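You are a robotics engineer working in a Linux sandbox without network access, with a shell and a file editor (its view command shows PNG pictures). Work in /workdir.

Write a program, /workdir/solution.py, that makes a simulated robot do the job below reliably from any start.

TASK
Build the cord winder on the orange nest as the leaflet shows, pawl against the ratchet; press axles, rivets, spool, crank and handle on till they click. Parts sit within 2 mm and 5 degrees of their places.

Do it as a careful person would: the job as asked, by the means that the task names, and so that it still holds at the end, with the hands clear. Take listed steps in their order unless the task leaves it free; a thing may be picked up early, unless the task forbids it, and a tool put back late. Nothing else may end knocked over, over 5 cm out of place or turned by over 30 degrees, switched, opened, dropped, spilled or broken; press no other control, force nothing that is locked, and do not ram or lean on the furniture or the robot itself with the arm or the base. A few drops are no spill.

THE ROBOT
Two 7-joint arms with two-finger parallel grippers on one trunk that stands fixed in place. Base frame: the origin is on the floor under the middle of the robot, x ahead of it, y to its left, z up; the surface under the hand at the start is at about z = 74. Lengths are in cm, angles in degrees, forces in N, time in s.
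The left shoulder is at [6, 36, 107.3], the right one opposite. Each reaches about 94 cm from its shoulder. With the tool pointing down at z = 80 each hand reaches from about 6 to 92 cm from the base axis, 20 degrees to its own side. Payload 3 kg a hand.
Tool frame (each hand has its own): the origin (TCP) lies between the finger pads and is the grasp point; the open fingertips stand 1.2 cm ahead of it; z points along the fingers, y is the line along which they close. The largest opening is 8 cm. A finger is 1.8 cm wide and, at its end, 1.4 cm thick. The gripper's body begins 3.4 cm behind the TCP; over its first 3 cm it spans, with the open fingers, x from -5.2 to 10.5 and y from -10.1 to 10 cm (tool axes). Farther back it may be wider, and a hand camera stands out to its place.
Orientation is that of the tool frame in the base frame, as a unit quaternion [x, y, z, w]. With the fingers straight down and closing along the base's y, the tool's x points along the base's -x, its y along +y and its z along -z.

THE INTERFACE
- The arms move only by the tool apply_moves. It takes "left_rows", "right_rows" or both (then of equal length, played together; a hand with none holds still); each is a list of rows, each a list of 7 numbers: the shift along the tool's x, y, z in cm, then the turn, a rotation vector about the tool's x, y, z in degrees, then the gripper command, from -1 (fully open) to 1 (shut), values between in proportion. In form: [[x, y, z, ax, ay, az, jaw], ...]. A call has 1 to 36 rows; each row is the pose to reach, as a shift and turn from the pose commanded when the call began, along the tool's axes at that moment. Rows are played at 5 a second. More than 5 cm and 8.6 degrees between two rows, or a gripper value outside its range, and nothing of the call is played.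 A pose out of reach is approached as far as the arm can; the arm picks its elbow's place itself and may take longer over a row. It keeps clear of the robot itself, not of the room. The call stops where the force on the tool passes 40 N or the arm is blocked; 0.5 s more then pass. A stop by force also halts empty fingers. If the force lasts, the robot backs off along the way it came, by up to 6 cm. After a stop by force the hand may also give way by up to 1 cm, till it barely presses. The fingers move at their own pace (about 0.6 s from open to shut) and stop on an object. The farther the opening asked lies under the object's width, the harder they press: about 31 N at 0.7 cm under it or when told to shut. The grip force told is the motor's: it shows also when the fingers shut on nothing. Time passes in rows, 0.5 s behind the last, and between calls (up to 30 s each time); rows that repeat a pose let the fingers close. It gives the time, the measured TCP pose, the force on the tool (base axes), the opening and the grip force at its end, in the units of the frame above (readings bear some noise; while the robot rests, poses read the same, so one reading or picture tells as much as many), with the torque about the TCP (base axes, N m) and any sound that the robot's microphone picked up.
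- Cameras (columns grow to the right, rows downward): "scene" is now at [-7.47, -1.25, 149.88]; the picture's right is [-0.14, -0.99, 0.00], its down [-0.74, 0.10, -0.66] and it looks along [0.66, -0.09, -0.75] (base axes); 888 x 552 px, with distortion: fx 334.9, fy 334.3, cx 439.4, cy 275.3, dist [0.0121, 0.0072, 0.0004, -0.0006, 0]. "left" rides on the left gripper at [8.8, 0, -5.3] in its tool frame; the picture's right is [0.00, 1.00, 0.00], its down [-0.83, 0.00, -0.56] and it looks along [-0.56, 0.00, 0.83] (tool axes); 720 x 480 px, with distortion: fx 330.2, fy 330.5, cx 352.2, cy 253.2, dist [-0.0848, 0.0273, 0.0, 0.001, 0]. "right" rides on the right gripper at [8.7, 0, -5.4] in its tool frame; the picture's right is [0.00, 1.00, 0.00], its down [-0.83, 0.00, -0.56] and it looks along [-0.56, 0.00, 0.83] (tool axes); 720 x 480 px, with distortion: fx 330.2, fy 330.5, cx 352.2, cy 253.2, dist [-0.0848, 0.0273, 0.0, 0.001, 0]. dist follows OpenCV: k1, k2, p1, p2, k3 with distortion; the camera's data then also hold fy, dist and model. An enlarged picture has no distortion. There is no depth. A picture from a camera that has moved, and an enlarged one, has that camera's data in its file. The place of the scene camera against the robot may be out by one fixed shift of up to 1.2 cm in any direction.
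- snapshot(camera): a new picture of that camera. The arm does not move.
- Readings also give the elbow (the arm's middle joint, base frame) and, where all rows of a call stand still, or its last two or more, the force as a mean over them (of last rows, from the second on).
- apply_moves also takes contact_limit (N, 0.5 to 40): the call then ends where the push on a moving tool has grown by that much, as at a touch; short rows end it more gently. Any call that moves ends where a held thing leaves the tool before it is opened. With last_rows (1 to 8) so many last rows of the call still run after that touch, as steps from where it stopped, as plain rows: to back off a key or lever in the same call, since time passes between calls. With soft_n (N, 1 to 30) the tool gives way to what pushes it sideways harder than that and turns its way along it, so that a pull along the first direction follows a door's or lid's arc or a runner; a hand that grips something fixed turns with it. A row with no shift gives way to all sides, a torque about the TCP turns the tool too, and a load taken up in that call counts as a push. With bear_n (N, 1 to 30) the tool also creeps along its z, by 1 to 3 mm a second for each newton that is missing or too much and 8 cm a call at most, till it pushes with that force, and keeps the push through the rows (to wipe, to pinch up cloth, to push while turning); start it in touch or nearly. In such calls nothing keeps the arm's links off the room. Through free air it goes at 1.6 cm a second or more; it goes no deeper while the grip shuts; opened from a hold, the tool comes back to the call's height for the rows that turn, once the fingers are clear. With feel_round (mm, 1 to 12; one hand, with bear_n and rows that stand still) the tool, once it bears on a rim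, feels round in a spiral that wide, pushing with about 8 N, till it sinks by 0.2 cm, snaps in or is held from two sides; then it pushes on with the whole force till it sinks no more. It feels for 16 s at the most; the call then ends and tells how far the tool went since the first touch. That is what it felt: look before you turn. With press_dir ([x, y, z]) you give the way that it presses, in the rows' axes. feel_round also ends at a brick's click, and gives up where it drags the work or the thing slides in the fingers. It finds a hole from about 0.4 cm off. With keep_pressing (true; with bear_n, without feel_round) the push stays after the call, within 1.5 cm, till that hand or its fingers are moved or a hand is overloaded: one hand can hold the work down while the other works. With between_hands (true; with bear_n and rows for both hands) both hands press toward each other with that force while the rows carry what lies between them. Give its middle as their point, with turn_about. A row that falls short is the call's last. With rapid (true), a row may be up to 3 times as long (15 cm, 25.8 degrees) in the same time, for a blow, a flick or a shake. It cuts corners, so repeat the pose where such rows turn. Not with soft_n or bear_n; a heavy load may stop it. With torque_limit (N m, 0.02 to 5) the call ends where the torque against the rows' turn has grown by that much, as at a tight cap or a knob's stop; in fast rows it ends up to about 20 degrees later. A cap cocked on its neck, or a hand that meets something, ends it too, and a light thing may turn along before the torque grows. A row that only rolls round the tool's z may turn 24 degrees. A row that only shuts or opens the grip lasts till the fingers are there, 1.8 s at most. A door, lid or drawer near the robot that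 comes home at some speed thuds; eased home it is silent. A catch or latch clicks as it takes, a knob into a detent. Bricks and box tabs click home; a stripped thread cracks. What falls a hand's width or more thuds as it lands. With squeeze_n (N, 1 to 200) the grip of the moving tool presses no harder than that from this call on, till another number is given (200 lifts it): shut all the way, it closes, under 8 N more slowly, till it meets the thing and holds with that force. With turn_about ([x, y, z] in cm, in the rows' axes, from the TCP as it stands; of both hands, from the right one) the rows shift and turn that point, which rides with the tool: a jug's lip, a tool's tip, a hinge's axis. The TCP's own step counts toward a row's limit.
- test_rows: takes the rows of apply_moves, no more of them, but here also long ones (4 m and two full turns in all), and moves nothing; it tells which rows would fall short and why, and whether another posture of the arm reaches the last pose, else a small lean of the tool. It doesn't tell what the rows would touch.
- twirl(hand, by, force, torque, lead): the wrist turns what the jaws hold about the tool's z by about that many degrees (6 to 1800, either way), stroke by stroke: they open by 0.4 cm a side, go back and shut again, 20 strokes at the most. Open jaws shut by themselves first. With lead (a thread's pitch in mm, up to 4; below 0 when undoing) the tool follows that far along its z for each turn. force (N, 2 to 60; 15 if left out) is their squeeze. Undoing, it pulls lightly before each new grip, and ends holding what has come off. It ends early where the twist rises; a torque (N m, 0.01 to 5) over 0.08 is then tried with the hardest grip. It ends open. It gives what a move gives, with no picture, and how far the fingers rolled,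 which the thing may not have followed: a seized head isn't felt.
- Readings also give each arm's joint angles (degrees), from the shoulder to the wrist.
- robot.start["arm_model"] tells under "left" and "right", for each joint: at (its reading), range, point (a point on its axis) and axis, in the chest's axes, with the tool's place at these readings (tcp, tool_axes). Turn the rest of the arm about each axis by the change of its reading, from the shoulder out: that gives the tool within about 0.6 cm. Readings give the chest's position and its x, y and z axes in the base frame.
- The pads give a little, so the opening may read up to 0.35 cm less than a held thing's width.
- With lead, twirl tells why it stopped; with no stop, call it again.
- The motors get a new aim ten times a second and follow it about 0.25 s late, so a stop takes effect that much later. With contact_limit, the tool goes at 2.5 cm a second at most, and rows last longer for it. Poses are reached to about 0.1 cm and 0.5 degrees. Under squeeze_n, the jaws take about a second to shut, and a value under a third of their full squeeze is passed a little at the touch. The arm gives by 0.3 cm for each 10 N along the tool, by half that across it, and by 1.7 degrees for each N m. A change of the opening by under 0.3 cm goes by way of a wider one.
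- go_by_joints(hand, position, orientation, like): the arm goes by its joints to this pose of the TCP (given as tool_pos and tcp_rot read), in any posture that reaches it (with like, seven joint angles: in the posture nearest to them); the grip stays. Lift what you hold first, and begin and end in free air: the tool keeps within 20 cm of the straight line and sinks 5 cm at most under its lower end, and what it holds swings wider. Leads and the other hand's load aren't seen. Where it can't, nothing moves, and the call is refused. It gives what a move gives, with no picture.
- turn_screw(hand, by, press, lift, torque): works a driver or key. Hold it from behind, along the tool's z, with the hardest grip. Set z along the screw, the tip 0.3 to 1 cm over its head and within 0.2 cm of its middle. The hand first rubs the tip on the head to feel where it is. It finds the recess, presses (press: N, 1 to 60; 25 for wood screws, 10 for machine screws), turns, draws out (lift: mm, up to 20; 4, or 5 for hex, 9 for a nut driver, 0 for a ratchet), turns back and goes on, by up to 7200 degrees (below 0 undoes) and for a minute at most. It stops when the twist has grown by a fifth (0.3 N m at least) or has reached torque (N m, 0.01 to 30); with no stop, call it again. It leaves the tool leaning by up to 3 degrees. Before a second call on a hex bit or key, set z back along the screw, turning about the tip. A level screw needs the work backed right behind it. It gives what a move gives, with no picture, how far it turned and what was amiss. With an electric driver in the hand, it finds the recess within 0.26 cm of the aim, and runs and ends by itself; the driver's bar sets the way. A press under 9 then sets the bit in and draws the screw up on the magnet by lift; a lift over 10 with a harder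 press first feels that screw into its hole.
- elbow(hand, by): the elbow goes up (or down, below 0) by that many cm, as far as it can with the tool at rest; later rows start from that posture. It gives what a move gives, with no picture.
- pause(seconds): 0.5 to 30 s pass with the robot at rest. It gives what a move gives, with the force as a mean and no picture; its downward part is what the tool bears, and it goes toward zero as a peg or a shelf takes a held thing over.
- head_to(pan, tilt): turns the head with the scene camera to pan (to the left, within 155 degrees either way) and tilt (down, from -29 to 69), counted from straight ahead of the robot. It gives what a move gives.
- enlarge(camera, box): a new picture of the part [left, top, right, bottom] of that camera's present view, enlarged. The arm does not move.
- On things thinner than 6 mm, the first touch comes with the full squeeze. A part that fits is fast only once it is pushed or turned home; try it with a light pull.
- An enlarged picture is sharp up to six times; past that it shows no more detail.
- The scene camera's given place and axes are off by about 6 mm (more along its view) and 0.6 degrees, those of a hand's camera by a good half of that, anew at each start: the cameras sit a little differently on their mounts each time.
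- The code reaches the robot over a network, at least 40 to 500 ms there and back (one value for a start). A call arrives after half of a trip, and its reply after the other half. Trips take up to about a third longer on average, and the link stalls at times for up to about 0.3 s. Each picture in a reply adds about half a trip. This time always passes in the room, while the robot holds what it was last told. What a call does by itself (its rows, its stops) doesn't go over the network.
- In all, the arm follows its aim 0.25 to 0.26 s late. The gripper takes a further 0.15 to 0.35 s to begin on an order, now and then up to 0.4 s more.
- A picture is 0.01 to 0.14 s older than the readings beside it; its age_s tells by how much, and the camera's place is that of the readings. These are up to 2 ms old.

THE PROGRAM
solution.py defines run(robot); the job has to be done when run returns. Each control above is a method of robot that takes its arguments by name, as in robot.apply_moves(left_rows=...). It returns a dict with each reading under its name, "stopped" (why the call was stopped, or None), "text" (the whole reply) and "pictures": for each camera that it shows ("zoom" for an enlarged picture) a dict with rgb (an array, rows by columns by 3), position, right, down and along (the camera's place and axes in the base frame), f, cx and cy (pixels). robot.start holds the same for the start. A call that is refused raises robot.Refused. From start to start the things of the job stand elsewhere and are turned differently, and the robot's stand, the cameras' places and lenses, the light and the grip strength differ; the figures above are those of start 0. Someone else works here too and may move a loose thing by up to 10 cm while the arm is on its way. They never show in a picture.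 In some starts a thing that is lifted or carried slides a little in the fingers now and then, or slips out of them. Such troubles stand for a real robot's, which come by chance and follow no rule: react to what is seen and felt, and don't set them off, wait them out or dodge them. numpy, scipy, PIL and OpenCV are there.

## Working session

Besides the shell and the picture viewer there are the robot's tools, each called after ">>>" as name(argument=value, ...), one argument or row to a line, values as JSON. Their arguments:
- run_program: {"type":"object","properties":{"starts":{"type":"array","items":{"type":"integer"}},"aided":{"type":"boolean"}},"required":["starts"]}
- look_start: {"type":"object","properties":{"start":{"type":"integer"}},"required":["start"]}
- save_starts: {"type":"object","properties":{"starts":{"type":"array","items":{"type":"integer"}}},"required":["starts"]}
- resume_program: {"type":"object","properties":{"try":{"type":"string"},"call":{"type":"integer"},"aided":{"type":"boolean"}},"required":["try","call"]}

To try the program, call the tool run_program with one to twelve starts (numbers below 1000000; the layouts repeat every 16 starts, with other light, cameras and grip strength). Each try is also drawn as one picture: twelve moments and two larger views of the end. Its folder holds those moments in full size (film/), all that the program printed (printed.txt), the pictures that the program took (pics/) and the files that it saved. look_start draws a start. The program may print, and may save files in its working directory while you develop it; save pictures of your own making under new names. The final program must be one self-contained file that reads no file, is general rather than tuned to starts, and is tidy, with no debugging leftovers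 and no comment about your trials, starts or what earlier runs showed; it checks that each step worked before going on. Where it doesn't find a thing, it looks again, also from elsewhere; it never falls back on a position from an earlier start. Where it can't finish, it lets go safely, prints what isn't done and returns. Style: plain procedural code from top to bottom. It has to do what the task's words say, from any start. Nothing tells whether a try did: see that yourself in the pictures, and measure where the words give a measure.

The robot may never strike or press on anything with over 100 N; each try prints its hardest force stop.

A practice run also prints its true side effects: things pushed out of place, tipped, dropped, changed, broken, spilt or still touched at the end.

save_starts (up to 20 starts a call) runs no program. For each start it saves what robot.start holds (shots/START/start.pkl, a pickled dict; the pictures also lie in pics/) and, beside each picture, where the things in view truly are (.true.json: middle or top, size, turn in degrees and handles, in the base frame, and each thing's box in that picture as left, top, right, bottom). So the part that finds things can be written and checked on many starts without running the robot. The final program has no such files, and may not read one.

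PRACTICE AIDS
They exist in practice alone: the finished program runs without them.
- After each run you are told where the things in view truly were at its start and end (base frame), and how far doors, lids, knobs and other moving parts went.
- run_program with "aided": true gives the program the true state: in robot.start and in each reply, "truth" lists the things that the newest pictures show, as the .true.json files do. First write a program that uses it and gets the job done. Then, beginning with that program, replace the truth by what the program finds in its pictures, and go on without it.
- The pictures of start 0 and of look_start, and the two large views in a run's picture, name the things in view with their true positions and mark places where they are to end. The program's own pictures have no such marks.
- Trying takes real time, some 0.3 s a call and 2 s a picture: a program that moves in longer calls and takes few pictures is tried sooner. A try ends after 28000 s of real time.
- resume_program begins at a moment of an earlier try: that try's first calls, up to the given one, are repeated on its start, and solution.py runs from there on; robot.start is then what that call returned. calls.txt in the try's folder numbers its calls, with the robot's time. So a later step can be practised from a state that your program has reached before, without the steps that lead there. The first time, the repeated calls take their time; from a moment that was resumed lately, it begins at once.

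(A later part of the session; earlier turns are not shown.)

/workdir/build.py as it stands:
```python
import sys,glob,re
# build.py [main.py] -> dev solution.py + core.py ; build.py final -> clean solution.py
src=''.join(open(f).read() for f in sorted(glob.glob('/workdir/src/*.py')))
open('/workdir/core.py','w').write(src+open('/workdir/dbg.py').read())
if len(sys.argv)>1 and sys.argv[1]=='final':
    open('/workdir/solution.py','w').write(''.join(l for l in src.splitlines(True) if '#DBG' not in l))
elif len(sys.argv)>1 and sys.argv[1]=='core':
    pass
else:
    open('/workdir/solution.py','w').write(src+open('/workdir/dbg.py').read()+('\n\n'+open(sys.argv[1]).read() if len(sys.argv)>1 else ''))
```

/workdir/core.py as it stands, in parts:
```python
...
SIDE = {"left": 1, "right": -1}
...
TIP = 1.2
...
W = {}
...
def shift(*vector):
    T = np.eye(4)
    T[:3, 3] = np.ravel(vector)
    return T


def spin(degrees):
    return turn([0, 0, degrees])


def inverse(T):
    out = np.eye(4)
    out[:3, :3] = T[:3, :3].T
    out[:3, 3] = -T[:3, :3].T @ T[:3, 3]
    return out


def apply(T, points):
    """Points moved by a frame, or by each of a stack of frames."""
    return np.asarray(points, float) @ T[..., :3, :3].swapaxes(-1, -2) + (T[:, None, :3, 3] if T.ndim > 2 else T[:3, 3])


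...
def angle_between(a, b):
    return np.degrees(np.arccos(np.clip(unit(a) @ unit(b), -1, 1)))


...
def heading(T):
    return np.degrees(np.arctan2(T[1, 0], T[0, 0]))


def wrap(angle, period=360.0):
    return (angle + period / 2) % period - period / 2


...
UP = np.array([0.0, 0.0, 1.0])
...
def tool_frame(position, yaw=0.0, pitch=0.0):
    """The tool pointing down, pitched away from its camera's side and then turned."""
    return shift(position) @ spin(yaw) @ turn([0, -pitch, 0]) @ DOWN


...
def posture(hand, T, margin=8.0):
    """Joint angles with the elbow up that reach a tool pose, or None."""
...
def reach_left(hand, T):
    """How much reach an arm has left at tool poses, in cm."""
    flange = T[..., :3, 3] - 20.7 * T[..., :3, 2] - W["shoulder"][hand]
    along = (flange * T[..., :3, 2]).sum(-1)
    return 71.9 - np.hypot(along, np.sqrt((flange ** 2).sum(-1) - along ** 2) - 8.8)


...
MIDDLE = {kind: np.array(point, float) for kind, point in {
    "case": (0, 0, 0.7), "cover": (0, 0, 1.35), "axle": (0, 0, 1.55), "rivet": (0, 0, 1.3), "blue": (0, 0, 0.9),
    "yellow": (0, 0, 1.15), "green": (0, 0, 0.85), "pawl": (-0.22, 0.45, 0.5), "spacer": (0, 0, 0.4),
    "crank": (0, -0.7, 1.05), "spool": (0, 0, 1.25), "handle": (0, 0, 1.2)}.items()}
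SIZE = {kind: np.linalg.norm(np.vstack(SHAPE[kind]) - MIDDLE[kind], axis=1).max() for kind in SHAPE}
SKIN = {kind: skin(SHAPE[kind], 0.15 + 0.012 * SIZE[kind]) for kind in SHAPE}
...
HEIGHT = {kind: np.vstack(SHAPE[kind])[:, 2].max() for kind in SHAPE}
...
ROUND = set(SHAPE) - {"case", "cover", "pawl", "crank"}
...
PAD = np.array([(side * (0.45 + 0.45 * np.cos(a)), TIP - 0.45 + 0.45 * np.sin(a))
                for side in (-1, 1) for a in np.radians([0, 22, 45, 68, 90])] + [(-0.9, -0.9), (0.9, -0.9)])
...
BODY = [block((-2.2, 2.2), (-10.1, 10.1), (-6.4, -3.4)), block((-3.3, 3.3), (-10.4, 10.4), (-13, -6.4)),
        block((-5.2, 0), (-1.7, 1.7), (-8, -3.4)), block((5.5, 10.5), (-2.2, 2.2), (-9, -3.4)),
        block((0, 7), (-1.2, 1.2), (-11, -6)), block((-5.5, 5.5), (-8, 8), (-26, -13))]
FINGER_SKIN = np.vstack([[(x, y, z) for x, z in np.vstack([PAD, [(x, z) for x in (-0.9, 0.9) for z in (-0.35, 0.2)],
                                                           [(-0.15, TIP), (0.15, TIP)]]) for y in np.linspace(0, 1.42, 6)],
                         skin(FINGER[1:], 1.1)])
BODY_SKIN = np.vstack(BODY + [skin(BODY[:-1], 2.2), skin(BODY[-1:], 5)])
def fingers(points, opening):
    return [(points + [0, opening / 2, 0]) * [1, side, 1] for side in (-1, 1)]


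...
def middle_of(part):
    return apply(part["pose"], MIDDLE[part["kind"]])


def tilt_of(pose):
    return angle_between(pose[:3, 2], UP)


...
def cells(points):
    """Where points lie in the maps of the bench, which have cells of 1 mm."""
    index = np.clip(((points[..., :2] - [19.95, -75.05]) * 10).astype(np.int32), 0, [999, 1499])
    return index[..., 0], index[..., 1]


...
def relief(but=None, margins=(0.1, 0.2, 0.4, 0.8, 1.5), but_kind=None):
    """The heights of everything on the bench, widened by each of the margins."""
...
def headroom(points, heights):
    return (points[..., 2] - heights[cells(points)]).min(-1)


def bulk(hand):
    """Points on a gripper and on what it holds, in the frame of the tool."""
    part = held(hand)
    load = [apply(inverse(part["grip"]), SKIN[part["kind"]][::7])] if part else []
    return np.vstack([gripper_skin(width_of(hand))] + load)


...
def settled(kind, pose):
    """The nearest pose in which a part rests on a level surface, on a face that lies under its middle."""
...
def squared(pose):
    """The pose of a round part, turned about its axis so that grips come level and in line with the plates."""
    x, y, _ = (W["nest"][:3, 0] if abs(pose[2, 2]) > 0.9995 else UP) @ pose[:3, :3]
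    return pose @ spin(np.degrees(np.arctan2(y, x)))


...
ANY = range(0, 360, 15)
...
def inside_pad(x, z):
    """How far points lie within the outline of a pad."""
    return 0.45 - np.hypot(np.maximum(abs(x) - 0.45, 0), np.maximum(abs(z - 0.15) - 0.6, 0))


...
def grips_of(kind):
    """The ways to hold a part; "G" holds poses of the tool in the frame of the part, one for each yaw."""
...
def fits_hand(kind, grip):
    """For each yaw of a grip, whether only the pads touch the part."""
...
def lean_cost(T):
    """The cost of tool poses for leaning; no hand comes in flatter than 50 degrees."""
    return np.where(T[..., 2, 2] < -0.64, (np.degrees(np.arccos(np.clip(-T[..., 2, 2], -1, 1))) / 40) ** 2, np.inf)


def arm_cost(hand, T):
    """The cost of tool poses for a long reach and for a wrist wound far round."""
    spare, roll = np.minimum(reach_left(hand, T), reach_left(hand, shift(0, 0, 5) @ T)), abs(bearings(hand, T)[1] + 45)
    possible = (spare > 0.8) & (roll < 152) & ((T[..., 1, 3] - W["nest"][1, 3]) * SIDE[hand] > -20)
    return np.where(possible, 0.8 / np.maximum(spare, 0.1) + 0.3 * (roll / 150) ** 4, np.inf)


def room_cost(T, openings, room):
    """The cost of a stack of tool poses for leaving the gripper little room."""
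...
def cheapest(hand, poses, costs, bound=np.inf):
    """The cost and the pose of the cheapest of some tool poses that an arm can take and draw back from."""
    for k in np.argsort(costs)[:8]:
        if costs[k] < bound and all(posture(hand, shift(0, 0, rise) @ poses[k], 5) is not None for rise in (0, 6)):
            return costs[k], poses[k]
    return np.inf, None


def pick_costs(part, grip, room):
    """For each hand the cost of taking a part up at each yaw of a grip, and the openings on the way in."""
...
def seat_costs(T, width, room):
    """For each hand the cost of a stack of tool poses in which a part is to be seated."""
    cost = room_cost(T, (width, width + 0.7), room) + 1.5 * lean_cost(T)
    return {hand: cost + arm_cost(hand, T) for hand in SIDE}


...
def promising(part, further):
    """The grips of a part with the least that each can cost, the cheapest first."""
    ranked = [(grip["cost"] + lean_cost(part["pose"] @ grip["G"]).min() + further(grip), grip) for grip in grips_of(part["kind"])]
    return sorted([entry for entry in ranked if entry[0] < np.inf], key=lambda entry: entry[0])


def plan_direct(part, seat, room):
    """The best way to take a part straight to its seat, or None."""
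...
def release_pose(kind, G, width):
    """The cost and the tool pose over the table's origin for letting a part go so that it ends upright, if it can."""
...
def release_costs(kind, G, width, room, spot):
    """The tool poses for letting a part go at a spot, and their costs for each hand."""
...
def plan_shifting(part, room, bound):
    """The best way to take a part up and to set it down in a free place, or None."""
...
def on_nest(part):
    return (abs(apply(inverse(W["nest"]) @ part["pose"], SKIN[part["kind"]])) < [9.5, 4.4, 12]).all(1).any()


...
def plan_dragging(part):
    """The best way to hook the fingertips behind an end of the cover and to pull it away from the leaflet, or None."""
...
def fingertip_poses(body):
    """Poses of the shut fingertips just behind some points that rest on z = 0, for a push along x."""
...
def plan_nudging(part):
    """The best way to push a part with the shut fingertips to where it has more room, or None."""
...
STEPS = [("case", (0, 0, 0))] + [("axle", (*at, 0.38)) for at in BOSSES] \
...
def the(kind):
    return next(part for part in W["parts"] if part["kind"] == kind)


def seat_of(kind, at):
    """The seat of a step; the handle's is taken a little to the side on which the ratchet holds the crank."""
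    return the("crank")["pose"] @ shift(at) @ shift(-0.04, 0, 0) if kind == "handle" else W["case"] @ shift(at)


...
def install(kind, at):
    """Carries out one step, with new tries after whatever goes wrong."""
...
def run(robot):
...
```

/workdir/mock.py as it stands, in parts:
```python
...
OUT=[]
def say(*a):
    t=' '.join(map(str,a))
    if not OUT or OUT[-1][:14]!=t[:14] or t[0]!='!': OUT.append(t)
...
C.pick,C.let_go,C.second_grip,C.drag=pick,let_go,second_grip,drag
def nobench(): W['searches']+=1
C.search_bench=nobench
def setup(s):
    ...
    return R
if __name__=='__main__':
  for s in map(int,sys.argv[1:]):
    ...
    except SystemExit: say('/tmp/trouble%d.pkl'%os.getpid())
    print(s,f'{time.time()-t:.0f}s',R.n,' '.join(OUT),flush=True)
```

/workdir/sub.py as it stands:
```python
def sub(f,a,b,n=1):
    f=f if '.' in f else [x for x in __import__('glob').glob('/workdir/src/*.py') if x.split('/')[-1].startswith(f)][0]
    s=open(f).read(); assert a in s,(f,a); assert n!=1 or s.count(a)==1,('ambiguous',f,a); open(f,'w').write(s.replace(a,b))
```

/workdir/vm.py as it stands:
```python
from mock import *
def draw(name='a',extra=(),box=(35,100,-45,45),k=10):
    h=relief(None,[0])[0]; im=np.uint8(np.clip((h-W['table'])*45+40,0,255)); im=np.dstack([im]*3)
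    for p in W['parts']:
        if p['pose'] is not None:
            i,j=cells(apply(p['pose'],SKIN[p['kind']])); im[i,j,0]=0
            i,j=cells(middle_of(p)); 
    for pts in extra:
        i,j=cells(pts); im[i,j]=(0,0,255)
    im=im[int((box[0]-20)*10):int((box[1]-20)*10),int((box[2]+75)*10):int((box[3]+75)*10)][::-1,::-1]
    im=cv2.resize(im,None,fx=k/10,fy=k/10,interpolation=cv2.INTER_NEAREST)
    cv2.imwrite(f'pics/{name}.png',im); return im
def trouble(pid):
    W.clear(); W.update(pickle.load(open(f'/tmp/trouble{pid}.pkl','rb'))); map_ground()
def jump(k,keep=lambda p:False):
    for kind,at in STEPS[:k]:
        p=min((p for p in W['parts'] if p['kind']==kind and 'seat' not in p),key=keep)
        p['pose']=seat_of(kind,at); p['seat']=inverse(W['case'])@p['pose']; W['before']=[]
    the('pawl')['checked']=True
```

```bash
cd /workdir && cat > t.py <<'EOF'
from vm import *
s=15
setup(s); jump(10,lambda p:tilt_of(p['pose'])>45)
p=[p for p in W['parts'] if p['kind']=='spacer' and 'seat' not in p][0]
p['pose']=squared(p['pose']); room=relief(p); rows=[]
from collections import defaultdict
D=defaultdict(list)
for g in grips_of('spacer'):
    T=p['pose']@g['G']; own=np.vstack([s for o in (1.2,1.8) for s in fingers(FINGER_SKIN,o)])
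    for k in np.flatnonzero((abs(T[:,2,1])<0.1)&(T[:,2,2]<-0.64)):
        D[(round(T[k,0,2],2),round(T[k,0,0]))].append((round(float(headroom(apply(T[k],own),room[0.1])),2),round(float(headroom(apply(T[k],BODY_SKIN),room[0.8])),2),round(float(g['cost']),1),float(min(arm_cost(h,T[k]) for h in SIDE).round(1))))
for k in sorted(D): print(k,sorted(D[k])[-2:])
EOF
timeout 100 python3 t.py | sed 's/np.float64//g'
```

```text
((-0.71), -1) [(-0.28, -3.55, 1.9, 0.1), (-0.18, -3.44, 1.9, 0.1)]
((-0.71), 1) [(-0.28, -7.89, 1.9, 0.2), (-0.18, -6.37, 1.9, 0.2)]
((-0.62), -1) [(-0.21, -2.57, 1.4, 0.1), (-0.13, -2.87, 1.4, 0.1)]
((-0.62), 1) [(-0.21, -5.27, 1.4, 0.2), (-0.13, -5.19, 1.4, 0.2)]
((-0.5), -1) [(-0.01, -1.88, 1.8, 0.1), (0.08, -1.79, 1.8, 0.1)]
((-0.5), 1) [(-0.01, -4.07, 1.8, 0.1), (0.08, -3.98, 1.8, 0.1)]
((-0.37), -1) [(0.07, -1.23, 2.0, 0.1), (0.17, -1.14, 2.0, 0.1)]
((-0.37), 1) [(0.07, -2.87, 2.0, 0.1), (0.17, -2.78, 2.0, 0.1)]
((-0.26), -1) [(0.04, -1.0, 1.3, 0.1), (0.13, -0.7, 1.3, 0.1)]
((-0.26), 1) [(0.04, -1.93, 1.3, 0.1), (0.13, -1.84, 1.3, 0.1)]
((-0.1), 0) [(-1.69, -5.13, 3.0, 0.0), (-1.69, -1.34, 3.0, 0.3)]
((0.0), -1) [(0.25, 0.25, 2.0, 0.0), (0.35, 0.35, 1.8, 0.0)]
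((0.0), 0) [(-1.31, -4.95, 3.0, 0.0), (-1.31, -1.2, 3.0, 0.3)]
((-0.0), 1) [(0.25, 0.25, 2.0, 0.1), (0.35, 0.35, 1.8, 0.1)]
((0.1), 0) [(-1.18, -4.93, 3.0, 0.0), (-1.18, -1.28, 3.0, 0.3)]
((0.26), -1) [(-0.11, -0.15, 1.3, 0.0), (0.04, -0.01, 1.7, 0.0)]
((0.26), 1) [(-0.11, 1.22, 1.3, 0.1), (0.04, 1.36, 1.7, 0.1)]
((0.37), -1) [(-0.02, -1.39, 2.0, 0.0), (0.07, -1.29, 1.8, 0.0)]
((0.37), 1) [(-0.02, 0.6, 2.0, 0.1), (0.07, 0.69, 1.8, 0.1)]
((0.5), -1) [(-0.2, -3.09, 1.5, 0.0), (-0.07, -2.96, 1.4, 0.0)]
((0.5), 1) [(-0.2, -0.44, 1.5, 0.1), (-0.07, -0.31, 1.4, 0.1)]
((0.62), -1) [(-0.24, -4.61, 1.7, 0.1), (-0.12, -4.49, 1.7, 0.1)]
((0.62), 1) [(-0.24, -1.35, 1.7, 0.1), (-0.12, -1.23, 1.7, 0.1)]
((0.71), -1) [(-0.27, -5.9, 2.0, 0.1), (-0.17, -5.79, 2.0, 0.1)]
((0.71), 1) [(-0.27, -2.15, 2.0, 0.1), (-0.17, -2.04, 2.0, 0.1)]
```

```bash
cd /workdir && cat > t.py <<'EOF'
from vm import *
s=15
setup(s); jump(10,lambda p:tilt_of(p['pose'])>45)
part=[p for p in W['parts'] if p['kind']=='spacer' and 'seat' not in p][0]
pose, room, without = part["pose"], relief(), relief(part, (0, 0.1, 0.2, 0.4, 0.8))
body, middle = apply(pose, SKIN[part["kind"]]), middle_of(part)
floor = body[:, 2].min()
space = cv2.distanceTransform(np.uint8(abs(without[0.1] - floor) < 0.3), cv2.DIST_L2, 3) / 10
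core = body + (middle - body) * [0.3, 0.3, 0]
for angle in ANY:
    frame = shift(*middle[:2], floor) @ spin(heading(W["nest"]) + angle)
    away, T = frame[:3, 0], frame @ fingertip_poses(apply(inverse(frame), body))
    costs = seat_costs(T, 0, room)
    left = np.flatnonzero(np.minimum(*costs.values()) < np.inf); n=len(left); out=[]
    for length in np.arange(0.8, 15, 0.7):
        left = left[room_cost(shift(away * (length + 0.35)) @ T[left], (0,), without) < np.inf]
        if not len(left) or headroom(core + away * length, without[0]) < -0.3: break
        out.append((len(left),round(float(space[cells(middle + away * length)]),1)))
    if n: print(angle,len(T),n,len(left),out[:8])
EOF
timeout 100 python3 t.py | sed 's/np.float64//g'
```

```text
0 320 6 0 [(2, 0.4)]
15 320 20 14 []
30 320 82 24 []
45 320 113 34 []
60 320 125 62 []
75 320 90 34 []
90 320 47 1 []
105 320 62 21 []
120 320 34 16 []
135 320 40 25 []
150 320 31 19 []
165 320 1 0 []
315 320 8 0 []
330 320 8 0 []
345 320 13 0 []
```

```bash
cd /workdir && cat > e.py <<'EOF'
from sub import sub
sub('50','''    left = np.flatnonzero(headroom(apply(T, BODY_SKIN), room[0.8]) > 0.4)
''','''    body = headroom(apply(T, BODY_SKIN), room[0.8])
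    left = np.flatnonzero(body > 0.22)
''')
sub('50','''np.maximum(0.2 - over, 0) * 3), cost[left])
    return cost
''','''np.maximum(0.2 - over, 0) * 3), cost[left])
    return cost + np.maximum(0.45 - body, 0) * 6
''')
sub('60','''    tips, top, poses = np.vstack(fingers(FINGER_SKIN, 0)), body[:, 2].max(), []
    for yaw, pitch in product(range(0, 360, 45), (0, 18, -18, -36)):
        T = tool_frame([0, 0, 0], yaw, pitch)
        points = apply(T, tips)
        for height in [height for height in (0.16, 0.5, 1.1) if height < top - 0.25]:
            rise = height - points[:, 2].min()
            back = body[:, 0].min() - 0.35 - points[points[:, 2] + rise < top + 0.1, 0].max()
            poses += [shift(back, aside, rise) @ T for aside in (0, -0.45, 0.45, -0.9, 0.9)]
    return np.array(poses)
''','''    tips, top, poses, costs = np.vstack(fingers(FINGER_SKIN, 0)), body[:, 2].max(), [], []
    for yaw, pitch, height in product(range(0, 360, 45), (0, 12, 24, -13, -26, -39), (0.16, 0.45, 0.75, 1.15)):
        T = tool_frame([0, 0, 0], yaw, pitch)
        T[2, 3] = height - apply(T, tips)[:, 2].min()
        x, y, z = apply(T, tips).T
        if height < top - 0.3:
            back, touching = body[:, 0].min() - 0.35 - x[z < top + 0.1].max(), y[z < max(0.7 * top, height + 0.1)]
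            for aside in (-touching.min(), -touching.max(), -touching.mean(), 0.3 - touching.min(), -0.3 - touching.max()):
                poses.append(shift(back, aside, 0) @ T)
                costs.append(height + abs(aside + touching.mean()))
    return np.array(poses), np.array(costs)
''')
sub('60','''    """Poses of the shut fingertips just behind some points that rest on z = 0, for a push along x."""''','''    """Poses of the shut fingertips behind some points that rest on z = 0, for a push along x, and their costs."""''')
sub('60','''        away, T = frame[:3, 0], frame @ fingertip_poses(apply(inverse(frame), body))
        costs = seat_costs(T, 0, room)
        left = np.flatnonzero(np.minimum(*costs.values()) < np.inf)
        aside, height = apply(inverse(frame), apply(T, [[0, 0, TIP]])[:, 0])[:, 1:].T
''','''        if headroom(core + frame[:3, 0] * 0.8, without[0]) < -0.3:
            continue
        poses, awkward = fingertip_poses(apply(inverse(frame), body))
        away, T = frame[:3, 0], frame @ poses
        costs = seat_costs(T, 0, room)
        left = np.flatnonzero(np.minimum(*costs.values()) < np.inf)
''')
sub('60','(costs[hand] + abs(aside) + height)[left]','(costs[hand] + awkward)[left]')
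EOF
python3 e.py; python3 build.py core; cat > t.py <<'EOF'
from vm import *
setup(15); jump(10,lambda p:tilt_of(p['pose'])>45)
part=[p for p in W['parts'] if p['kind']=='spacer' and 'seat' not in p][0]
t=time.time(); pl=plan_nudging(part); print(time.time()-t,pl['cost'],pl['length'],pl['away'],pl['T'].round(2))
setup(13); jump(11); p=the('cover'); print(plan_dragging(p), plan_shifting(p,relief(p),20))
for q in W['parts']:
    if 'seat' not in q and q is not p: q['pose']=None
print(plan_dragging(p))
pose=p['pose']; room=relief(); away = -np.sign(pose[0, 1]) * pose[:3, 1]
for end in (-1,1):
    edge = apply(pose, [5.5 * end, 0, HEIGHT["cover"]]) - 2.9 * away
    for pitch in (0,10,14,17,20,23,26,-30,-38,-44):
        T=tool_frame(edge - away * 1.2, wrap(heading(pose) + 90, 180) + 180 * (pitch < 0), pitch)@ shift(0, 0, 0.6 - TIP)
        print(end,pitch,np.round([headroom(apply(T,BODY_SKIN),room[0.8]),headroom(apply(T,np.vstack(fingers(FINGER_SKIN,0.7))),room[0.1]),reach_left('right',T),reach_left('right',shift(0,0,5)@T),arm_cost('right',T),arm_cost('left',T)],2))
EOF
timeout 100 python3 t.py | sed 's/np.float64//g'
```

```text
2.0338335037231445 -0.9775865800610752 6.3999999999999995 [-0.254 -0.967  0.   ] [[ 0.39 -0.86  0.32 52.73]
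 [-0.67 -0.5  -0.54 13.36]
 [ 0.63  0.   -0.78 76.11]
 [ 0.    0.    0.    1.  ]]
None None
None
-1 0 [-3.17  1.77 -9.54 -9.13   inf   inf]
-1 10 [-0.75  0.78 -6.34 -5.79   inf   inf]
-1 14 [ 0.13  0.7  -5.2  -4.59   inf   inf]
-1 17 [ 0.92  0.65 -4.41 -3.74   inf   inf]
-1 20 [ 1.45  0.58 -3.67 -2.94   inf   inf]
-1 23 [ 1.04  0.52 -2.98 -2.2    inf   inf]
-1 26 [ 0.75  0.46 -2.37 -1.51   inf   inf]
-1 -30 [-2.19  0.37 -1.64 -0.7    inf   inf]
-1 -38 [-0.05  0.19 -0.56  0.58   inf   inf]
-1 -44 [-0.73  0.06 -0.07  1.21   inf   inf]
1 0 [ 2.65  1.5  -7.52 -7.09   inf   inf]
1 10 [ 2.77  0.78 -4.25 -3.68   inf   inf]
1 14 [ 2.25  0.7  -3.09 -2.45   inf   inf]
1 17 [ 1.85  0.65 -2.28 -1.58   inf   inf]
1 20 [ 1.45  0.58 -1.53 -0.77   inf   inf]
1 23 [ 1.04  0.52 -0.84 -0.02   inf   inf]
1 26 [ 0.49  0.46 -0.22  0.67   inf   inf]
1 -30 [0.86 0.37 0.51 1.49  inf  inf]
1 -38 [-0.05  0.19  1.56  2.74  0.67   inf]
1 -44 [-0.73  0.06  1.98  3.33  0.55   inf]
```

```bash
cd /workdir && cat > e.py <<'EOF'
from sub import sub
sub('60','''        edge = apply(pose, [5.5 * end, 0, HEIGHT["cover"]]) - 2.9 * away
        T = np.array([tool_frame(edge - away * behind, wrap(heading(pose) + 90, 180) + 180 * (pitch < 0), pitch)
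                      @ shift(0, 0, depth - TIP) for pitch in (10, 14, 17, 20, 23, 26, -30, -38, -44)
                      for behind in (1.2, 1.45) for depth in (1.1, 0.8, 0.6)])
        costs = seat_costs(T, 0, room)
''','''        ways = np.array(list(product((5.5, 6.8), (1.2, 1.45), (0, -15, 15, -28, 28), (10, 14, 17, 20, 23, 26, -30, -34, -38, -43),
                                     (1.1, 0.8, 0.6))))
        T = np.array([tool_frame(apply(pose, [along * end, 0, HEIGHT["cover"]]) - away * (2.9 + behind + abs(yaw) / 50),
                                 wrap(heading(pose) + 90, 180) + yaw + 180 * (pitch < 0), pitch) @ shift(0, 0, depth - TIP)
                      for along, behind, yaw, pitch, depth in ways])
        costs = {hand: cost + abs(ways[:, 2]) / 25 + ways[:, 0] / 3 - ways[:, 4] for hand, cost in seat_costs(T, 0, room).items()}
        possible = np.minimum(*costs.values()) < np.inf
        T, costs = T[possible], {hand: cost[possible] for hand, cost in costs.items()}
''')
EOF
python3 e.py; python3 build.py core; cat > t.py <<'EOF'
from vm import *
for s in (1,2,4,6,9,13,14,15):
    setup(s); jump(11); p=the('cover'); t=time.time(); pl=plan_dragging(p)
    print(s,round(time.time()-t,1),pl and (round(pl['cost'],1),pl['length'],pl['hand'],pl['T'][:3,3].round(1),pl['T'][:3,2].round(2),round(reach_left(pl['hand'],pl['T']),1)))
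EOF
timeout 200 python3 t.py | sed 's/np.float64//g'
```

```text
1 1.0 ((-7.1), (4.5), 'right', array([82.1, -2.7, 76.8]), array([ 0.34,  0.  , -0.94]), (2.3))
2 0.8 ((-4.4), (3.5), 'right', array([ 86.7, -16.7,  77.3]), array([ 0.39, -0.01, -0.92]), (3.3))
4 0.7 ((-5.1), (4.5), 'right', array([ 89.7, -11.9,  77.2]), array([ 0.56,  0.03, -0.83]), (1.2))
6 1.0 ((-7.7), (4.5), 'right', array([ 84.9, -14.1,  76.8]), array([ 0.24,  0.03, -0.97]), (2.4))
9 1.0 ((-7.5), (4.5), 'right', array([ 84.3, -10.5,  76.8]), array([ 0.24,  0.01, -0.97]), (1.8))
13 0.8 ((-4.2), (4.0), 'right', array([ 92. , -19.2,  77.3]), array([ 0.56,  0.04, -0.83]), (0.9))
14 0.9 ((-6.6), (4.5), 'right', array([81.1, -8.4, 77.3]), array([ 0.34, -0.06, -0.94]), (5.1))
15 1.0 ((-2.8), (2.0), 'right', array([ 80.3, -14. ,  76.8]), array([ 0.24, -0.  , -0.97]), (6.5))
```

```bash
cd /workdir && cat > mc.py <<'EOF'
from vm import *
import mock
def scenario(seed):
    rng=np.random.default_rng(seed); np.random.seed(seed)
    s=int(rng.choice([0,1,2,3,5,7,8,10,11,12,14])); k=int(rng.choice([1,2,3,4,5,6,7,7,8,9,10,12,13,14,15,16,16,17,18,18]))
    R=setup(s)
    for p in W['parts']:
        if on_nest(p): p['pose']=shift(0,0,-1.2)@shift(-22-rng.random()*8,30*rng.choice([-1,1])+rng.random()*8,0)@p['pose']
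    jump(k); kind=STEPS[k][0]
    same=[p for p in W['parts'] if p['kind']==kind and 'seat' not in p]; p=same[0]
    for q in same[1:]: W['parts']=[x for x in W['parts'] if x is not q]
    room=relief(p,[0,0.1]); h=room[0]; h=np.maximum(h,cv2.erode(room[0.1],np.ones((3,3),np.uint8)))
    P=np.eye(4); P[:3,:3]=Rotation.random(random_state=rng).as_matrix(); P=shift(40,0,80)@P
    for _ in range(6): P=settled(kind,P)
    P=shift(-apply(P,MIDDLE[kind])*[1,1,0])@shift(0,0,-W['table'])@P
    for _ in range(2000):
        at=[rng.uniform(-20,20),rng.uniform(-18,9),0] if rng.random()<.5 else [rng.uniform(-13,13),rng.uniform(-8,7),0]
        Q=shift(apply(W['nest'],at)*[1,1,0])@P
        pts=apply(Q,SKIN[kind]); z=-headroom(pts,h)
        if abs(h[cells(apply(Q,MIDDLE[kind]))]-z)<0.06 and min(abs(z-W['table']-v) for v in (0,1.2,1.4,4.9))<0.06: break
    Q=shift(0,0,z)@Q
    if rng.random()<.35:
        d=apply(spin(rng.random()*360),[.1,0,0])
        for _ in range(50):
            N=shift(d)@Q
            if headroom(apply(N,SKIN[kind]),h)<-0.06 or h[cells(apply(N,MIDDLE[kind]))]<z-.1: break
            Q=N
    p['pose']=Q; W['searches']=3
    return s,k,p,'%s L%d k%d tilt %d at %s'%(kind,s,k,tilt_of(Q),np.round(apply(inverse(W['nest']),middle_of(p)),1))
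if __name__=='__main__':
  for seed in map(int,sys.argv[1:]):
    s,k,p,desc=scenario(seed); t=time.time(); del OUT[:]; ok='OK'
    try: install(*STEPS[k])
    except Exception as e: ok='FAIL'; say(repr(e))
    except SystemExit: ok='FAIL'
    print(seed,ok,desc,f'{time.time()-t:.0f}s',' '.join(OUT),flush=True)
EOF
cat > runmc.sh <<'EOF'
#!/bin/bash
rm -f /tmp/mc.txt; echo "$@" | tr ' ' '\n' | OMP_NUM_THREADS=1 OPENBLAS_NUM_THREADS=1 xargs -P2 -n5 sh -c 'timeout 1200 python3 mc.py "$@" >> /tmp/mc.txt 2>&1' _
EOF
chmod +x runmc.sh; timeout 560 ./runmc.sh $(seq 0 39); sed 's/  */ /g' /tmp/mc.txt | cut -c1-200
```

```text
5 OK crank L10 k16 tilt 90 at [ 2.2 -10.7 -0.2] 11s crank:r3.4/22 down1.7 crank:l1.2
6 OK spacer L5 k10 tilt 90 at [ 14. -17.8 -0.6] 12s spacer:r3.1/30 down1.3 spacer:r2.1
0 OK rivet L12 k13 tilt 90 at [12.1 4.9 -0.6] 49s rivet:r16.7/15 HANDOVER rivet inf down13.2 rivet:l5.2/22 HANDOVER rivet 2.85
7 OK rivet L14 k13 tilt 90 at [ -8.9 -11.1 -0.6] 28s rivet:l5.2/22 HANDOVER rivet 2.85
1 OK spacer L7 k10 tilt 90 at [ 1.1 -12.5 -0.6] 17s spacer:l3.1/22 down1.8 spacer:r2.1
2 OK yellow L12 k6 tilt 108 at [5.3 8.1 0.2] 15s yellow:r3.7/11 HANDOVER yellow 1.28
3 OK axle L11 k2 tilt 96 at [ -0.8 -13.7 -0.7] 33s axle:l3.4/6 HANDOVER axle 1.01
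4 OK handle L10 k18 tilt 0 at [11.2 -5.3 -0. ] 9s handle:r1.1/15
8 FAIL pawl L10 k7 tilt 90 at [ 15.3 -10.8 -0.6] 94s pawl:r15.4/5 HANDOVER pawl inf down13.2 pawl:l15.4/5 HANDOVER pawl inf down13.2 pawl:l15.4/5 HANDOVER pawl inf down13.2 pawl:l15.4/5 HANDOVER pawl 
9 OK spool L5 k17 tilt 0 at [-17.4 -17.8 0.1] 6s spool:l0.5
15 OK rivet L14 k14 tilt 89 at [-10.7 -3.6 -0.6] 25s rivet:l4.8/15 HANDOVER rivet 2.47
16 OK rivet L7 k12 tilt 89 at [ 7.7 7.9 -0.6] 21s rivet:r3.9 HANDOVER rivet 2.35
17 OK crank L11 k16 tilt 0 at [-10.8 7. -0.1] 16s crank:l1.9/15 down0.2 crank:r1.2
18 OK pawl L12 k7 tilt 180 at [-15.1 -9.5 -0.4] 26s pawl:l6.8 HANDOVER pawl 4.92 down0.1 pawl:r2.0/15
19 OK green L8 k8 tilt 180 at [ 4.1 -10.4 -0.8] 19s green:r5.1 HANDOVER green 3.06
10 OK handle L11 k18 tilt 89 at [7.6 4.7 0.9] 145s handle:r17.0/15 HANDOVER handle inf down13.2 handle:l2.8 HANDOVER handle 1.84
20 OK yellow L12 k6 tilt 0 at [ -3.2 -14.3 -0.1] 9s yellow:l0.9
11 OK axle L1 k3 tilt 95 at [-14.5 3.3 0.5] 33s axle:l3.5/6 HANDOVER axle 0.99
21 OK crank L3 k16 tilt 90 at [10.9 11.8 -0.2] 42s crank:r15.3/6 HANDOVER crank inf down13.2 crank:r3.3/38 down1.1 crank:r1.2
12 OK yellow L8 k6 tilt 108 at [ 9.3 -8. 0.2] 18s yellow:r3.1/10 HANDOVER yellow 1.33
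13 FAIL spool L12 k17 tilt 89 at [11.1 8.4 1. ] 4s spool:r3.8/30 TROUBLE Trouble('the hand finds no free way') ['take_up', 'pick', 'pick', 'grasp', 'go']
14 OK crank L1 k16 tilt 24 at [ 5.9 7.6 -0.1] 9s crank:r2.5/6
25 OK axle L7 k4 tilt 95 at [ 7.5 -3.8 0.5] 104s rivet:r0.7 down0.0 DRAG axle 10.6 axle:r4.5/6 HANDOVER axle 1.03
22 FAIL pawl L11 k7 tilt 90 at [10. 2.2 0.6] 156s rivet:r1.4 down0.0 DRAG pawl 8.5 pawl:r15.5/8 HANDOVER pawl inf down13.2 pawl:l15.9/7 HANDOVER pawl inf down13.2 pawl:l15.9/7 HANDOVER pawl inf down13
23 OK rivet L0 k14 tilt 89 at [ -6. -16.3 -0.6] 36s rivet:l3.9 HANDOVER rivet 2.35
```

```bash
cd /workdir && pkill -f mc.py; grep -h RSS runs/026_start37/log.txt | tail -1; cat > e.py <<'EOF'
from sub import sub
sub('50','''def promising(part, further):
    """The grips of a part with the least that each can cost, the cheapest first."""
    ranked = [(grip["cost"] + lean_cost(part["pose"] @ grip["G"]).min() + further(grip), grip) for grip in grips_of(part["kind"])]
    return sorted([entry for entry in ranked if entry[0] < np.inf], key=lambda entry: entry[0])
''','''def promising(part, room, further):
    """The grips of a part that leave room for the gripper's corners, with the least that each can cost, the cheapest first."""
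    grips = grips_of(part["kind"])
    index = np.repeat(np.arange(len(grips)), [len(grip["G"]) for grip in grips])
    T = part["pose"] @ np.vstack([grip["G"] for grip in grips])
    halves = np.array([grip["width"] / 2 for grip in grips])[index]
    left = np.flatnonzero((T[:, 2, 2] < -0.64) & (abs(T[:, 2, 1]) < 0.6))
    tips = [(x, side * y, z, side) for x, z in PAD[:10] for y in (0, 1.7) for side in (-1, 1)]
    for *point, side in tips + [(*corner, 0) for corner in np.vstack(BODY[:4])]:
        points = T[left, :3] @ np.r_[point, 1] + T[left, :3, 1] * (side * halves[left, None])
        left = left[points[:, 2] > room[0.1 if side else 0.8][cells(points)] + 0.08]
    leans = np.full(len(grips), np.inf)
    np.minimum.at(leans, index[left], lean_cost(T[left]) + np.minimum(*(arm_cost(hand, T[left]) for hand in SIDE)))
    ranked = [(grip["cost"] + lean + further(grip), grip) for grip, lean in zip(grips, leans) if lean < np.inf]
    return sorted([entry for entry in ranked if entry[0] < np.inf], key=lambda entry: entry[0])
''')
sub('50','promising(part, lambda grip: 1.5','promising(part, room, lambda grip: 1.5')
sub('50','promising(part, lambda grip: floor)','promising(part, room, lambda grip: floor)')
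sub('50','''    for least, grip in promising(part, lambda grip: 0):
        if least >= best["cost"]:
            break
        if least + release_pose(kind, grip["G"][0], grip["width"])[0] < best["cost"]:
            picks, openings = pick_costs(part, grip, room)
            for hand, costs in picks.items():
                k = costs.argmin()
                if costs[k] < best["cost"]:
                    poses, releases = release_costs(kind, grip["G"][k], grip["width"], room, spot)
                    cost = costs[k] + cheapest(hand, poses, releases[hand], best["cost"] - costs[k])[0]
                    if cost < best["cost"] and posture(hand, part["pose"] @ grip["G"][k]) is not None:
                        best = dict(grip, cost=cost, hand=hand, G=grip["G"][k], opening=openings[k])
''','''    for least, grip in promising(part, room, lambda grip: 0):
        if least >= best["cost"]:
            break
        if "release" not in grip:
            grip["release"] = min(release_pose(kind, G, grip["width"])[0] for G in grip["G"][::24 if kind in ROUND else 6])
        if least + grip["release"] < best["cost"]:
            picks, openings = pick_costs(part, grip, room)
            for hand, costs in picks.items():
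                k = costs.argmin()
                if costs[k] + grip["release"] < best["cost"]:
                    poses, releases = release_costs(part, grip["G"][k], grip["width"], room, spot)
                    cost = costs[k] + cheapest(hand, poses, releases[hand], best["cost"] - costs[k])[0]
                    if cost < best["cost"] and posture(hand, part["pose"] @ grip["G"][k]) is not None:
                        best = dict(grip, cost=cost, hand=hand, G=grip["G"][k], opening=openings[k])
''')
sub('50','''def release_costs(kind, G, width, room, spot):
    """The tool poses for letting a part go at a spot, and their costs for each hand."""
    cost, T = release_pose(kind, G, width)
''','''def release_costs(part, G, width, room, spot):
    """The tool poses for letting a part go at a spot, and their costs for each hand; a part left lying is turned anew each time."""
    kind = part["kind"]
    cost, T = release_pose(kind, G, width)
''')
sub('50','''    if kind not in ROUND:
        cost = cost + (np''','''    if cost > 12:
        cost = cost + 0.3 + 0.3 * np.cos(np.radians(ANY) + 2.4 * part["lifts"])
    elif kind not in ROUND:
        cost = cost + (np''')
sub('60','release_costs(part["kind"], part["grip"]','release_costs(part, part["grip"]')
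sub('50','''@cache
def grips_of''','''@lru_cache(2)
def grips_of''')
sub('10','cache, partial','cache, lru_cache, partial')
sub('50','if SIZE[kind] > 2 else','if SIZE[kind] > 2.2 else')
sub('50','0.1 if lean % 90 == 0 else 0.2)','0.1 if lean % 90 == 0 or high - low < 1.5 else 0.2)')
sub('50','LEANS = [*range(-180, 180, 15), -128, -112, -68, -52, -38, -22, 22, 38, 52, 68, 112, 128]','LEANS = [*range(-180, 180, 15), *(side * lean for side in (-1, 1) for lean in (22, 38, 52, 69, 111, 128))]')
EOF
python3 e.py; python3 build.py core; cat > t.py <<'EOF'
from mc import *
s,k,p,desc=scenario(8); print(desc)
room=relief(p); rows=[]; t=time.time(); pr=promising(p,room,lambda g:0); print(len(grips_of('pawl')),len(pr),time.time()-t)
t=time.time(); pr=promising(p,room,lambda g:0); print(time.time()-t)
for _,g in pr:
    pk,op=pick_costs(p,g,room); h=min(pk,key=lambda h:pk[h].min()); k=pk[h].argmin()
    if pk[h][k]<np.inf:
        T=p['pose']@g['G'][k]; c,R=release_pose('pawl',g['G'][k],g['width'])
        rows.append((round(tilt_of(R@inverse(g['G'][k]))),round(c,1),round(pk[h][k],1),round(g['cost'],1),h,round(angle_between(g['G'][k][:3,2],-UP)),round(T[2,0],2),np.round(apply(g['G'][k],[0,0,TIP]),2).tolist()))
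print(len(rows)); [print(r) for r in sorted(rows,key=lambda r:r[5])[:8]]
s,k,p,desc=scenario(13); print(desc)
room=relief(p); pl=plan_direct(p,seat_of(*STEPS[k]),room) or plan_shifting(p,room,6); T=p['pose']@pl['G']@shift(0,0,-3.5); h=pl['hand']; room=relief()
for r in (0,2,4,6,9,12,16,22,30):
    B=shift(0,0,r)@T; print(r,posture(h,B,3),headroom(apply(B,bulk(h)),room[1.5]))
EOF
timeout 200 python3 t.py | sed 's/np.float64//g'
```

```text
[2107  2257 v226] RSS 284 cpu 203
pawl L10 k7 tilt 90 at [ 15.3 -10.8  -0.6]
5634 62 4.004615068435669
0.06654620170593262
6
(89, (13.1), (2.4), (1.6), 'right', 90, (-0.0), [0.3, 0.18, 1.6])
(89, (13.1), (2.4), (1.6), 'left', 90, (0.0), [0.3, 0.17, 1.6])
(89, (13.1), (2.8), (2.0), 'right', 90, (-0.0), [0.3, 0.18, 1.7])
(89, (13.1), (2.2), (2.0), 'right', 90, (-0.0), [0.22, 0.12, 1.6])
(89, (13.1), (2.9), (2.0), 'left', 90, (0.0), [0.3, 0.17, 1.7])
(89, (13.1), (2.3), (2.0), 'left', 90, (0.0), [0.22, 0.12, 1.6])
spool L12 k17 tilt 89 at [11.1  8.4  1. ]
0 None 3.4794826103610887
2 None 5.479482610361089
4 None 7.479482610361089
6 None 9.479482610361089
9 None 12.479482610361089
12 None 15.479482610361089
16 None 19.47948261036109
22 None 25.47948261036109
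30 None 33.47948261036109
```

```bash
cd /workdir && cat > t.py <<'EOF'
from mc import *
s,k,p,desc=scenario(8); print(desc, np.round(p['pose'][2,:3],2))
room=relief(p); axis=np.outer(np.linspace(0,1.3,20),UP)
for lean in (75,69,60,52):
  out=[]
  for yaw in ANY:
    for depth in np.arange(0.15,1.4,0.1):
      for height in np.arange(0.5,2.6,0.05):
        G=spin(yaw)@tool_frame([0,0,height],0,lean)@shift(0,0,-depth); T=p['pose']@G
        if abs(T[2,1])>0.2 or T[2,2]>-0.6: break
        low=apply(T,np.vstack(fingers(FINGER_SKIN,1.9)))[:,2].min()-W['table']
        if low<0.08: continue
        g={'G':G[None],'width':1.3}
        if fits_hand('pawl',g)[0]:
            x,_,z=apply(inverse(G),axis).T
            out.append((round(np.clip(inside_pad(x,z)/0.4,0,1).mean()*1.3,2),round((inside_pad(x,z)>0).mean()*1.3,2),round(low,2),yaw,round(depth,2),round(height,2),round(T[2,1],2))); break
  print(lean,sorted(out)[-3:])
EOF
timeout 200 python3 t.py | sed 's/np.float64//g'
```

```text
pawl L10 k7 tilt 90 at [ 15.3 -10.8  -0.6] [-0.82 -0.58 -0.  ]
75 [((0.0), (0.0), (0.36), 30, (1.25), (1.45), (-0.09)), ((0.0), (0.0), (0.45), 30, (1.35), (1.35), (-0.09)), ((0.05), (0.39), (0.17), 30, (1.05), (1.5), (-0.09))]
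69 [((0.01), (0.13), (0.1), 45, (1.25), (1.05), (0.17)), ((0.01), (0.13), (0.19), 45, (1.35), (0.8), (0.17)), ((0.03), (0.26), (0.11), 30, (1.05), (1.5), (-0.09))]
60 [((0.0), (0.0), (0.29), 30, (1.35), (1.15), (-0.09)), ((0.0), (0.06), (0.11), 30, (1.15), (1.35), (-0.09)), ((0.06), (0.32), (0.09), 45, (1.35), (0.7), (0.17))]
52 [((0.0), (0.06), (0.19), 30, (1.35), (1.05), (-0.09)), ((0.01), (0.13), (0.11), 30, (1.25), (1.15), (-0.09))]
```

```bash
cd /workdir && sed -i 's/for yaw in ANY:/for yaw in (35.2,):/; s/np.arange(0.15,1.4,0.1)/np.arange(0.15,1.4,0.05)/' t.py && timeout 200 python3 t.py | sed 's/np.float64//g'
```

```text
pawl L10 k7 tilt 90 at [ 15.3 -10.8  -0.6] [-0.82 -0.58 -0.  ]
75 [((0.26), (0.59), (0.18), 35.2, (0.85), (1.55), (0.0)), ((0.29), (0.52), (0.13), 35.2, (0.8), (1.6), (0.0)), ((0.34), (0.59), (0.08), 35.2, (0.75), (1.6), (0.0))]
69 [((0.17), (0.52), (0.18), 35.2, (0.9), (1.5), (0.0)), ((0.21), (0.52), (0.13), 35.2, (0.85), (1.55), (0.0)), ((0.27), (0.59), (0.08), 35.2, (0.8), (1.55), (0.0))]
60 [((0.07), (0.32), (0.19), 35.2, (1.0), (1.4), (0.0)), ((0.11), (0.39), (0.15), 35.2, (0.95), (1.4), (0.0)), ((0.14), (0.45), (0.11), 35.2, (0.9), (1.45), (0.0))]
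52 [((0.08), (0.32), (0.16), 35.2, (1.05), (1.25), (0.0)), ((0.09), (0.32), (0.12), 35.2, (1.0), (1.3), (0.0)), ((0.11), (0.39), (0.08), 35.2, (0.95), (1.35), (0.0))]
```

```bash
cd /workdir && cat > e.py <<'EOF'
from sub import sub
sub('50','"pawl": [((0, 0), 1.3, 0, 1.3, ANY)]','"pawl": [((0, 0), 1.3, 0, 1.3, (*ANY, 23, 35.2, 203, 215.2))]')
sub('50','"pawl": 34,','"pawl": 38,')
sub('50','''                    if length > min(0.25, 0.8 * (high - low)):''','''                    if length > min(0.17, 0.8 * (high - low)):''')
sub('50','''"cost": min(cost, 1.8 + cost / 9),
                                      "firm": main and length > 0.3})''','''"firm": main and length > 0.3,
                                      "cost": min(cost, 1.8 + cost / 9) + 1.2 * (length < min(0.25, 0.8 * (high - low)))})''')
sub('50','''def cheapest(hand, poses, costs, bound=np.inf):
    """The cost and the pose of the cheapest of some tool poses that an arm can take and draw back from."""
    for k in np.argsort(costs)[:8]:
        if costs[k] < bound and all(posture(hand, shift(0, 0, rise) @ poses[k], 5) is not None for rise in (0, 6)):
''','''def workable(hand, T):
    """Whether an arm can take a tool pose and draw back from it."""
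    return all(posture(hand, pose, 5) is not None for pose in (T, T @ shift(0, 0, -4), shift(0, 0, 6) @ T))


def cheapest(hand, poses, costs, bound=np.inf):
    """The cost and the pose of the cheapest of some tool poses that is workable."""
    for k in np.argsort(costs)[:8]:
        if costs[k] < bound and workable(hand, poses[k]):
''')
sub('50','posture(hand, part["pose"] @ grip["G"][k]) is not None','workable(hand, part["pose"] @ grip["G"][k])',3)
EOF
python3 e.py; python3 build.py core; cat > t.py <<'EOF'
from mc import *
import cProfile,pstats
s,k,p,desc=scenario(8); print(desc)
cProfile.run('install(*STEPS[k])','/tmp/prof'); print(' '.join(OUT)); pstats.Stats('/tmp/prof').sort_stats('cumtime').print_stats(22)
EOF
timeout 200 python3 t.py | sed 's/np.float64//g' | cut -c1-150 | grep -v "^$" | head -32
```

```text
pawl L10 k7 tilt 90 at [ 15.3 -10.8  -0.6]
pawl:r4.1/15 down1.9 pawl:r2.0/15
Tue Dec 22 03:06:11 2026    /tmp/prof
         2873922 function calls (2873894 primitive calls) in 26.385 seconds
   Ordered by: cumulative time
   List reduced from 321 to 22 due to restriction <22>
   ncalls  tottime  percall  cumtime  percall filename:lineno(function)
        1    0.000    0.000   26.385   26.385 {built-in method builtins.exec}
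        1    0.000    0.000   26.385   26.385 <string>:1(<module>)
        1    0.000    0.000   26.385   26.385 /workdir/core.py:2264(install)
        5    0.000    0.000   26.385    5.277 /workdir/core.py:2214(advance)
        2    0.000    0.000   17.046    8.523 /workdir/core.py:2190(take_up)
        2    0.016    0.008    9.945    4.972 /workdir/core.py:1497(plan_direct)
       22    0.001    0.000    7.024    0.319 /workdir/core.py:849(go)
       91    0.035    0.000    6.688    0.073 /workdir/core.py:811(relief)
        3    1.137    0.379    5.449    1.816 /workdir/core.py:1480(promising)
      175    4.954    0.028    4.954    0.028 {dilate}
        2    0.000    0.000    4.382    2.191 /workdir/core.py:2201(deliver)
      241    0.196    0.001    3.944    0.016 /workdir/core.py:134(posture)
        1    0.510    0.510    3.792    3.792 /workdir/core.py:1377(grips_of)
     2508    0.802    0.000    3.717    0.001 /workdir/core.py:110(arm_frames)
      642    0.212    0.000    3.662    0.006 /workdir/core.py:1423(room_cost)
        1    0.009    0.009    3.552    3.552 /workdir/core.py:1556(plan_shifting)
      237    0.046    0.000    3.448    0.015 /workdir/core.py:1450(pick_costs)
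        9    0.000    0.000    3.182    0.354 /workdir/core.py:276(park)
        3    0.000    0.000    3.181    1.060 /workdir/core.py:1114(take_views)
        2    0.000    0.000    3.172    1.586 /workdir/mock.py:71(pick)
        2    0.000    0.000    3.172    1.586 /workdir/core.py:1753(pick)
        2    0.000    0.000    3.079    1.540 /workdir/core.py:1733(grasp)
```

```bash
cd /workdir && timeout 570 ./runmc.sh 13 22 $(seq 24 71); sed 's/  */ /g' /tmp/mc.txt | cut -c1-170
```

```text
27 OK rivet L0 k14 tilt 89 at [-6. 3.8 0.6] 29s rivet:l6.6/26 HANDOVER rivet 2.12
28 OK spool L10 k17 tilt 89 at [ 19.1 -13.7 1. ] 5s spool:r3.6/45
13 OK spool L12 k17 tilt 89 at [11.1 8.4 1. ] 40s spool:r2.5 HANDOVER spool 1.52
29 OK axle L14 k2 tilt 95 at [ 3.1 6.7 -0.7] 54s spool:r0.5 down0.0 DRAG axle 5.7 axle:r4.0/15 HANDOVER axle 1.35
30 OK blue L1 k5 tilt 117 at [ -7.2 -13.1 0.7] 27s blue:r3.0/3 HANDOVER blue 1.27
22 OK pawl L11 k7 tilt 90 at [10. 2.2 0.6] 87s rivet:r1.4 down0.0 DRAG pawl 8.5 pawl:r4.6/15 down2.0 pawl:r2.0/15
24 OK pawl L5 k7 tilt 89 at [ 17.7 -17.2 -0.6] 16s pawl:r4.1/15 down1.9 pawl:r2.0/15
25 OK axle L7 k4 tilt 95 at [ 7.5 -3.8 0.5] 56s rivet:r0.7 down0.0 DRAG axle 10.6 axle:r4.5/6 HANDOVER axle 1.03
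31 OK handle L8 k18 tilt 90 at [-16.2 -7.3 -0.3] 83s handle:l2.8 HANDOVER handle 1.83
32 OK axle L12 k4 tilt 95 at [ 1.8 -5.9 -0.7] 37s DRAG axle 9.2 axle:r3.8/9 HANDOVER axle 1.26
33 OK green L12 k8 tilt 180 at [-2.6 -7.7 -0.8] 30s green:l5.1 HANDOVER green 3.04
34 OK axle L0 k1 tilt 95 at [14.7 9. 0.5] 19s axle:r3.4/6 HANDOVER axle 0.99
35 OK pawl L1 k7 tilt 89 at [18.8 -7.2 -0.6] 110s DRAG pawl 14.1 pawl:r14.7 HANDOVER pawl inf down13.4 pawl:r14.6 HANDOVER pawl inf down13.3 pawl:l14.6 HANDOVER pawl inf 
36 OK axle L5 k4 tilt 95 at [ -0.6 -10.7 -0.7] 18s axle:l3.3/6 HANDOVER axle 1.0
37 OK rivet L1 k15 tilt 90 at [ 13.1 -14.2 -0.6] 78s rivet:r3.8 HANDOVER rivet 2.35
26 FAIL spacer L12 k9 tilt 180 at [13.5 -4.2 0.4] 311s spacer:r16.7 HANDOVER spacer inf down15.4 spacer:l16.8 HANDOVER spacer inf down15.3 spacer:l16.7 HANDOVER spacer in
38 OK spacer L2 k9 tilt 90 at [ 4.4 -14.8 -0.6] 15s spacer:r3.1/30 down1.3 spacer:l2.1
42 OK crank L0 k16 tilt 0 at [17.1 -0.6 1.1] 9s crank:r1.3
43 OK rivet L7 k14 tilt 64 at [ -1.6 -13.1 -0.5] 12s rivet:l4.0/20
```

```bash
cd /workdir && pkill xargs; pkill -f mc.py; sleep 1; ps aux | grep -c "mc.py"; cat > t.py <<'EOF'
from mc import *
for kind in ('pawl','crank'):
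  seen=set()
  for i in range(60):
    P=np.eye(4); P[:3,:3]=Rotation.random(random_state=i).as_matrix(); P=shift(40,0,80)@P
    if i==0: setup(0)
    for _ in range(6): P=settled(kind,P)
    u=P[2,:3]; seen.add((round(tilt_of(P)),round(np.degrees(np.arctan2(u[1],u[0]))%180,1) if abs(u[2])<.99 else 0))
  print(kind,sorted(seen))
EOF
timeout 200 python3 t.py | sed 's/np.float64//g'
```

```text
1
pawl [(0, 0), (90, (23.3)), (90, (35.1)), (90, (118.1)), (158, (106.9)), (158, (118.1)), (180, 0)]
crank [(0, 0), (25, (84.4)), (25, (95.6)), (90, (8.7)), (90, (171.3)), (134, (174.4)), (162, (84.4)), (162, (95.6))]
```

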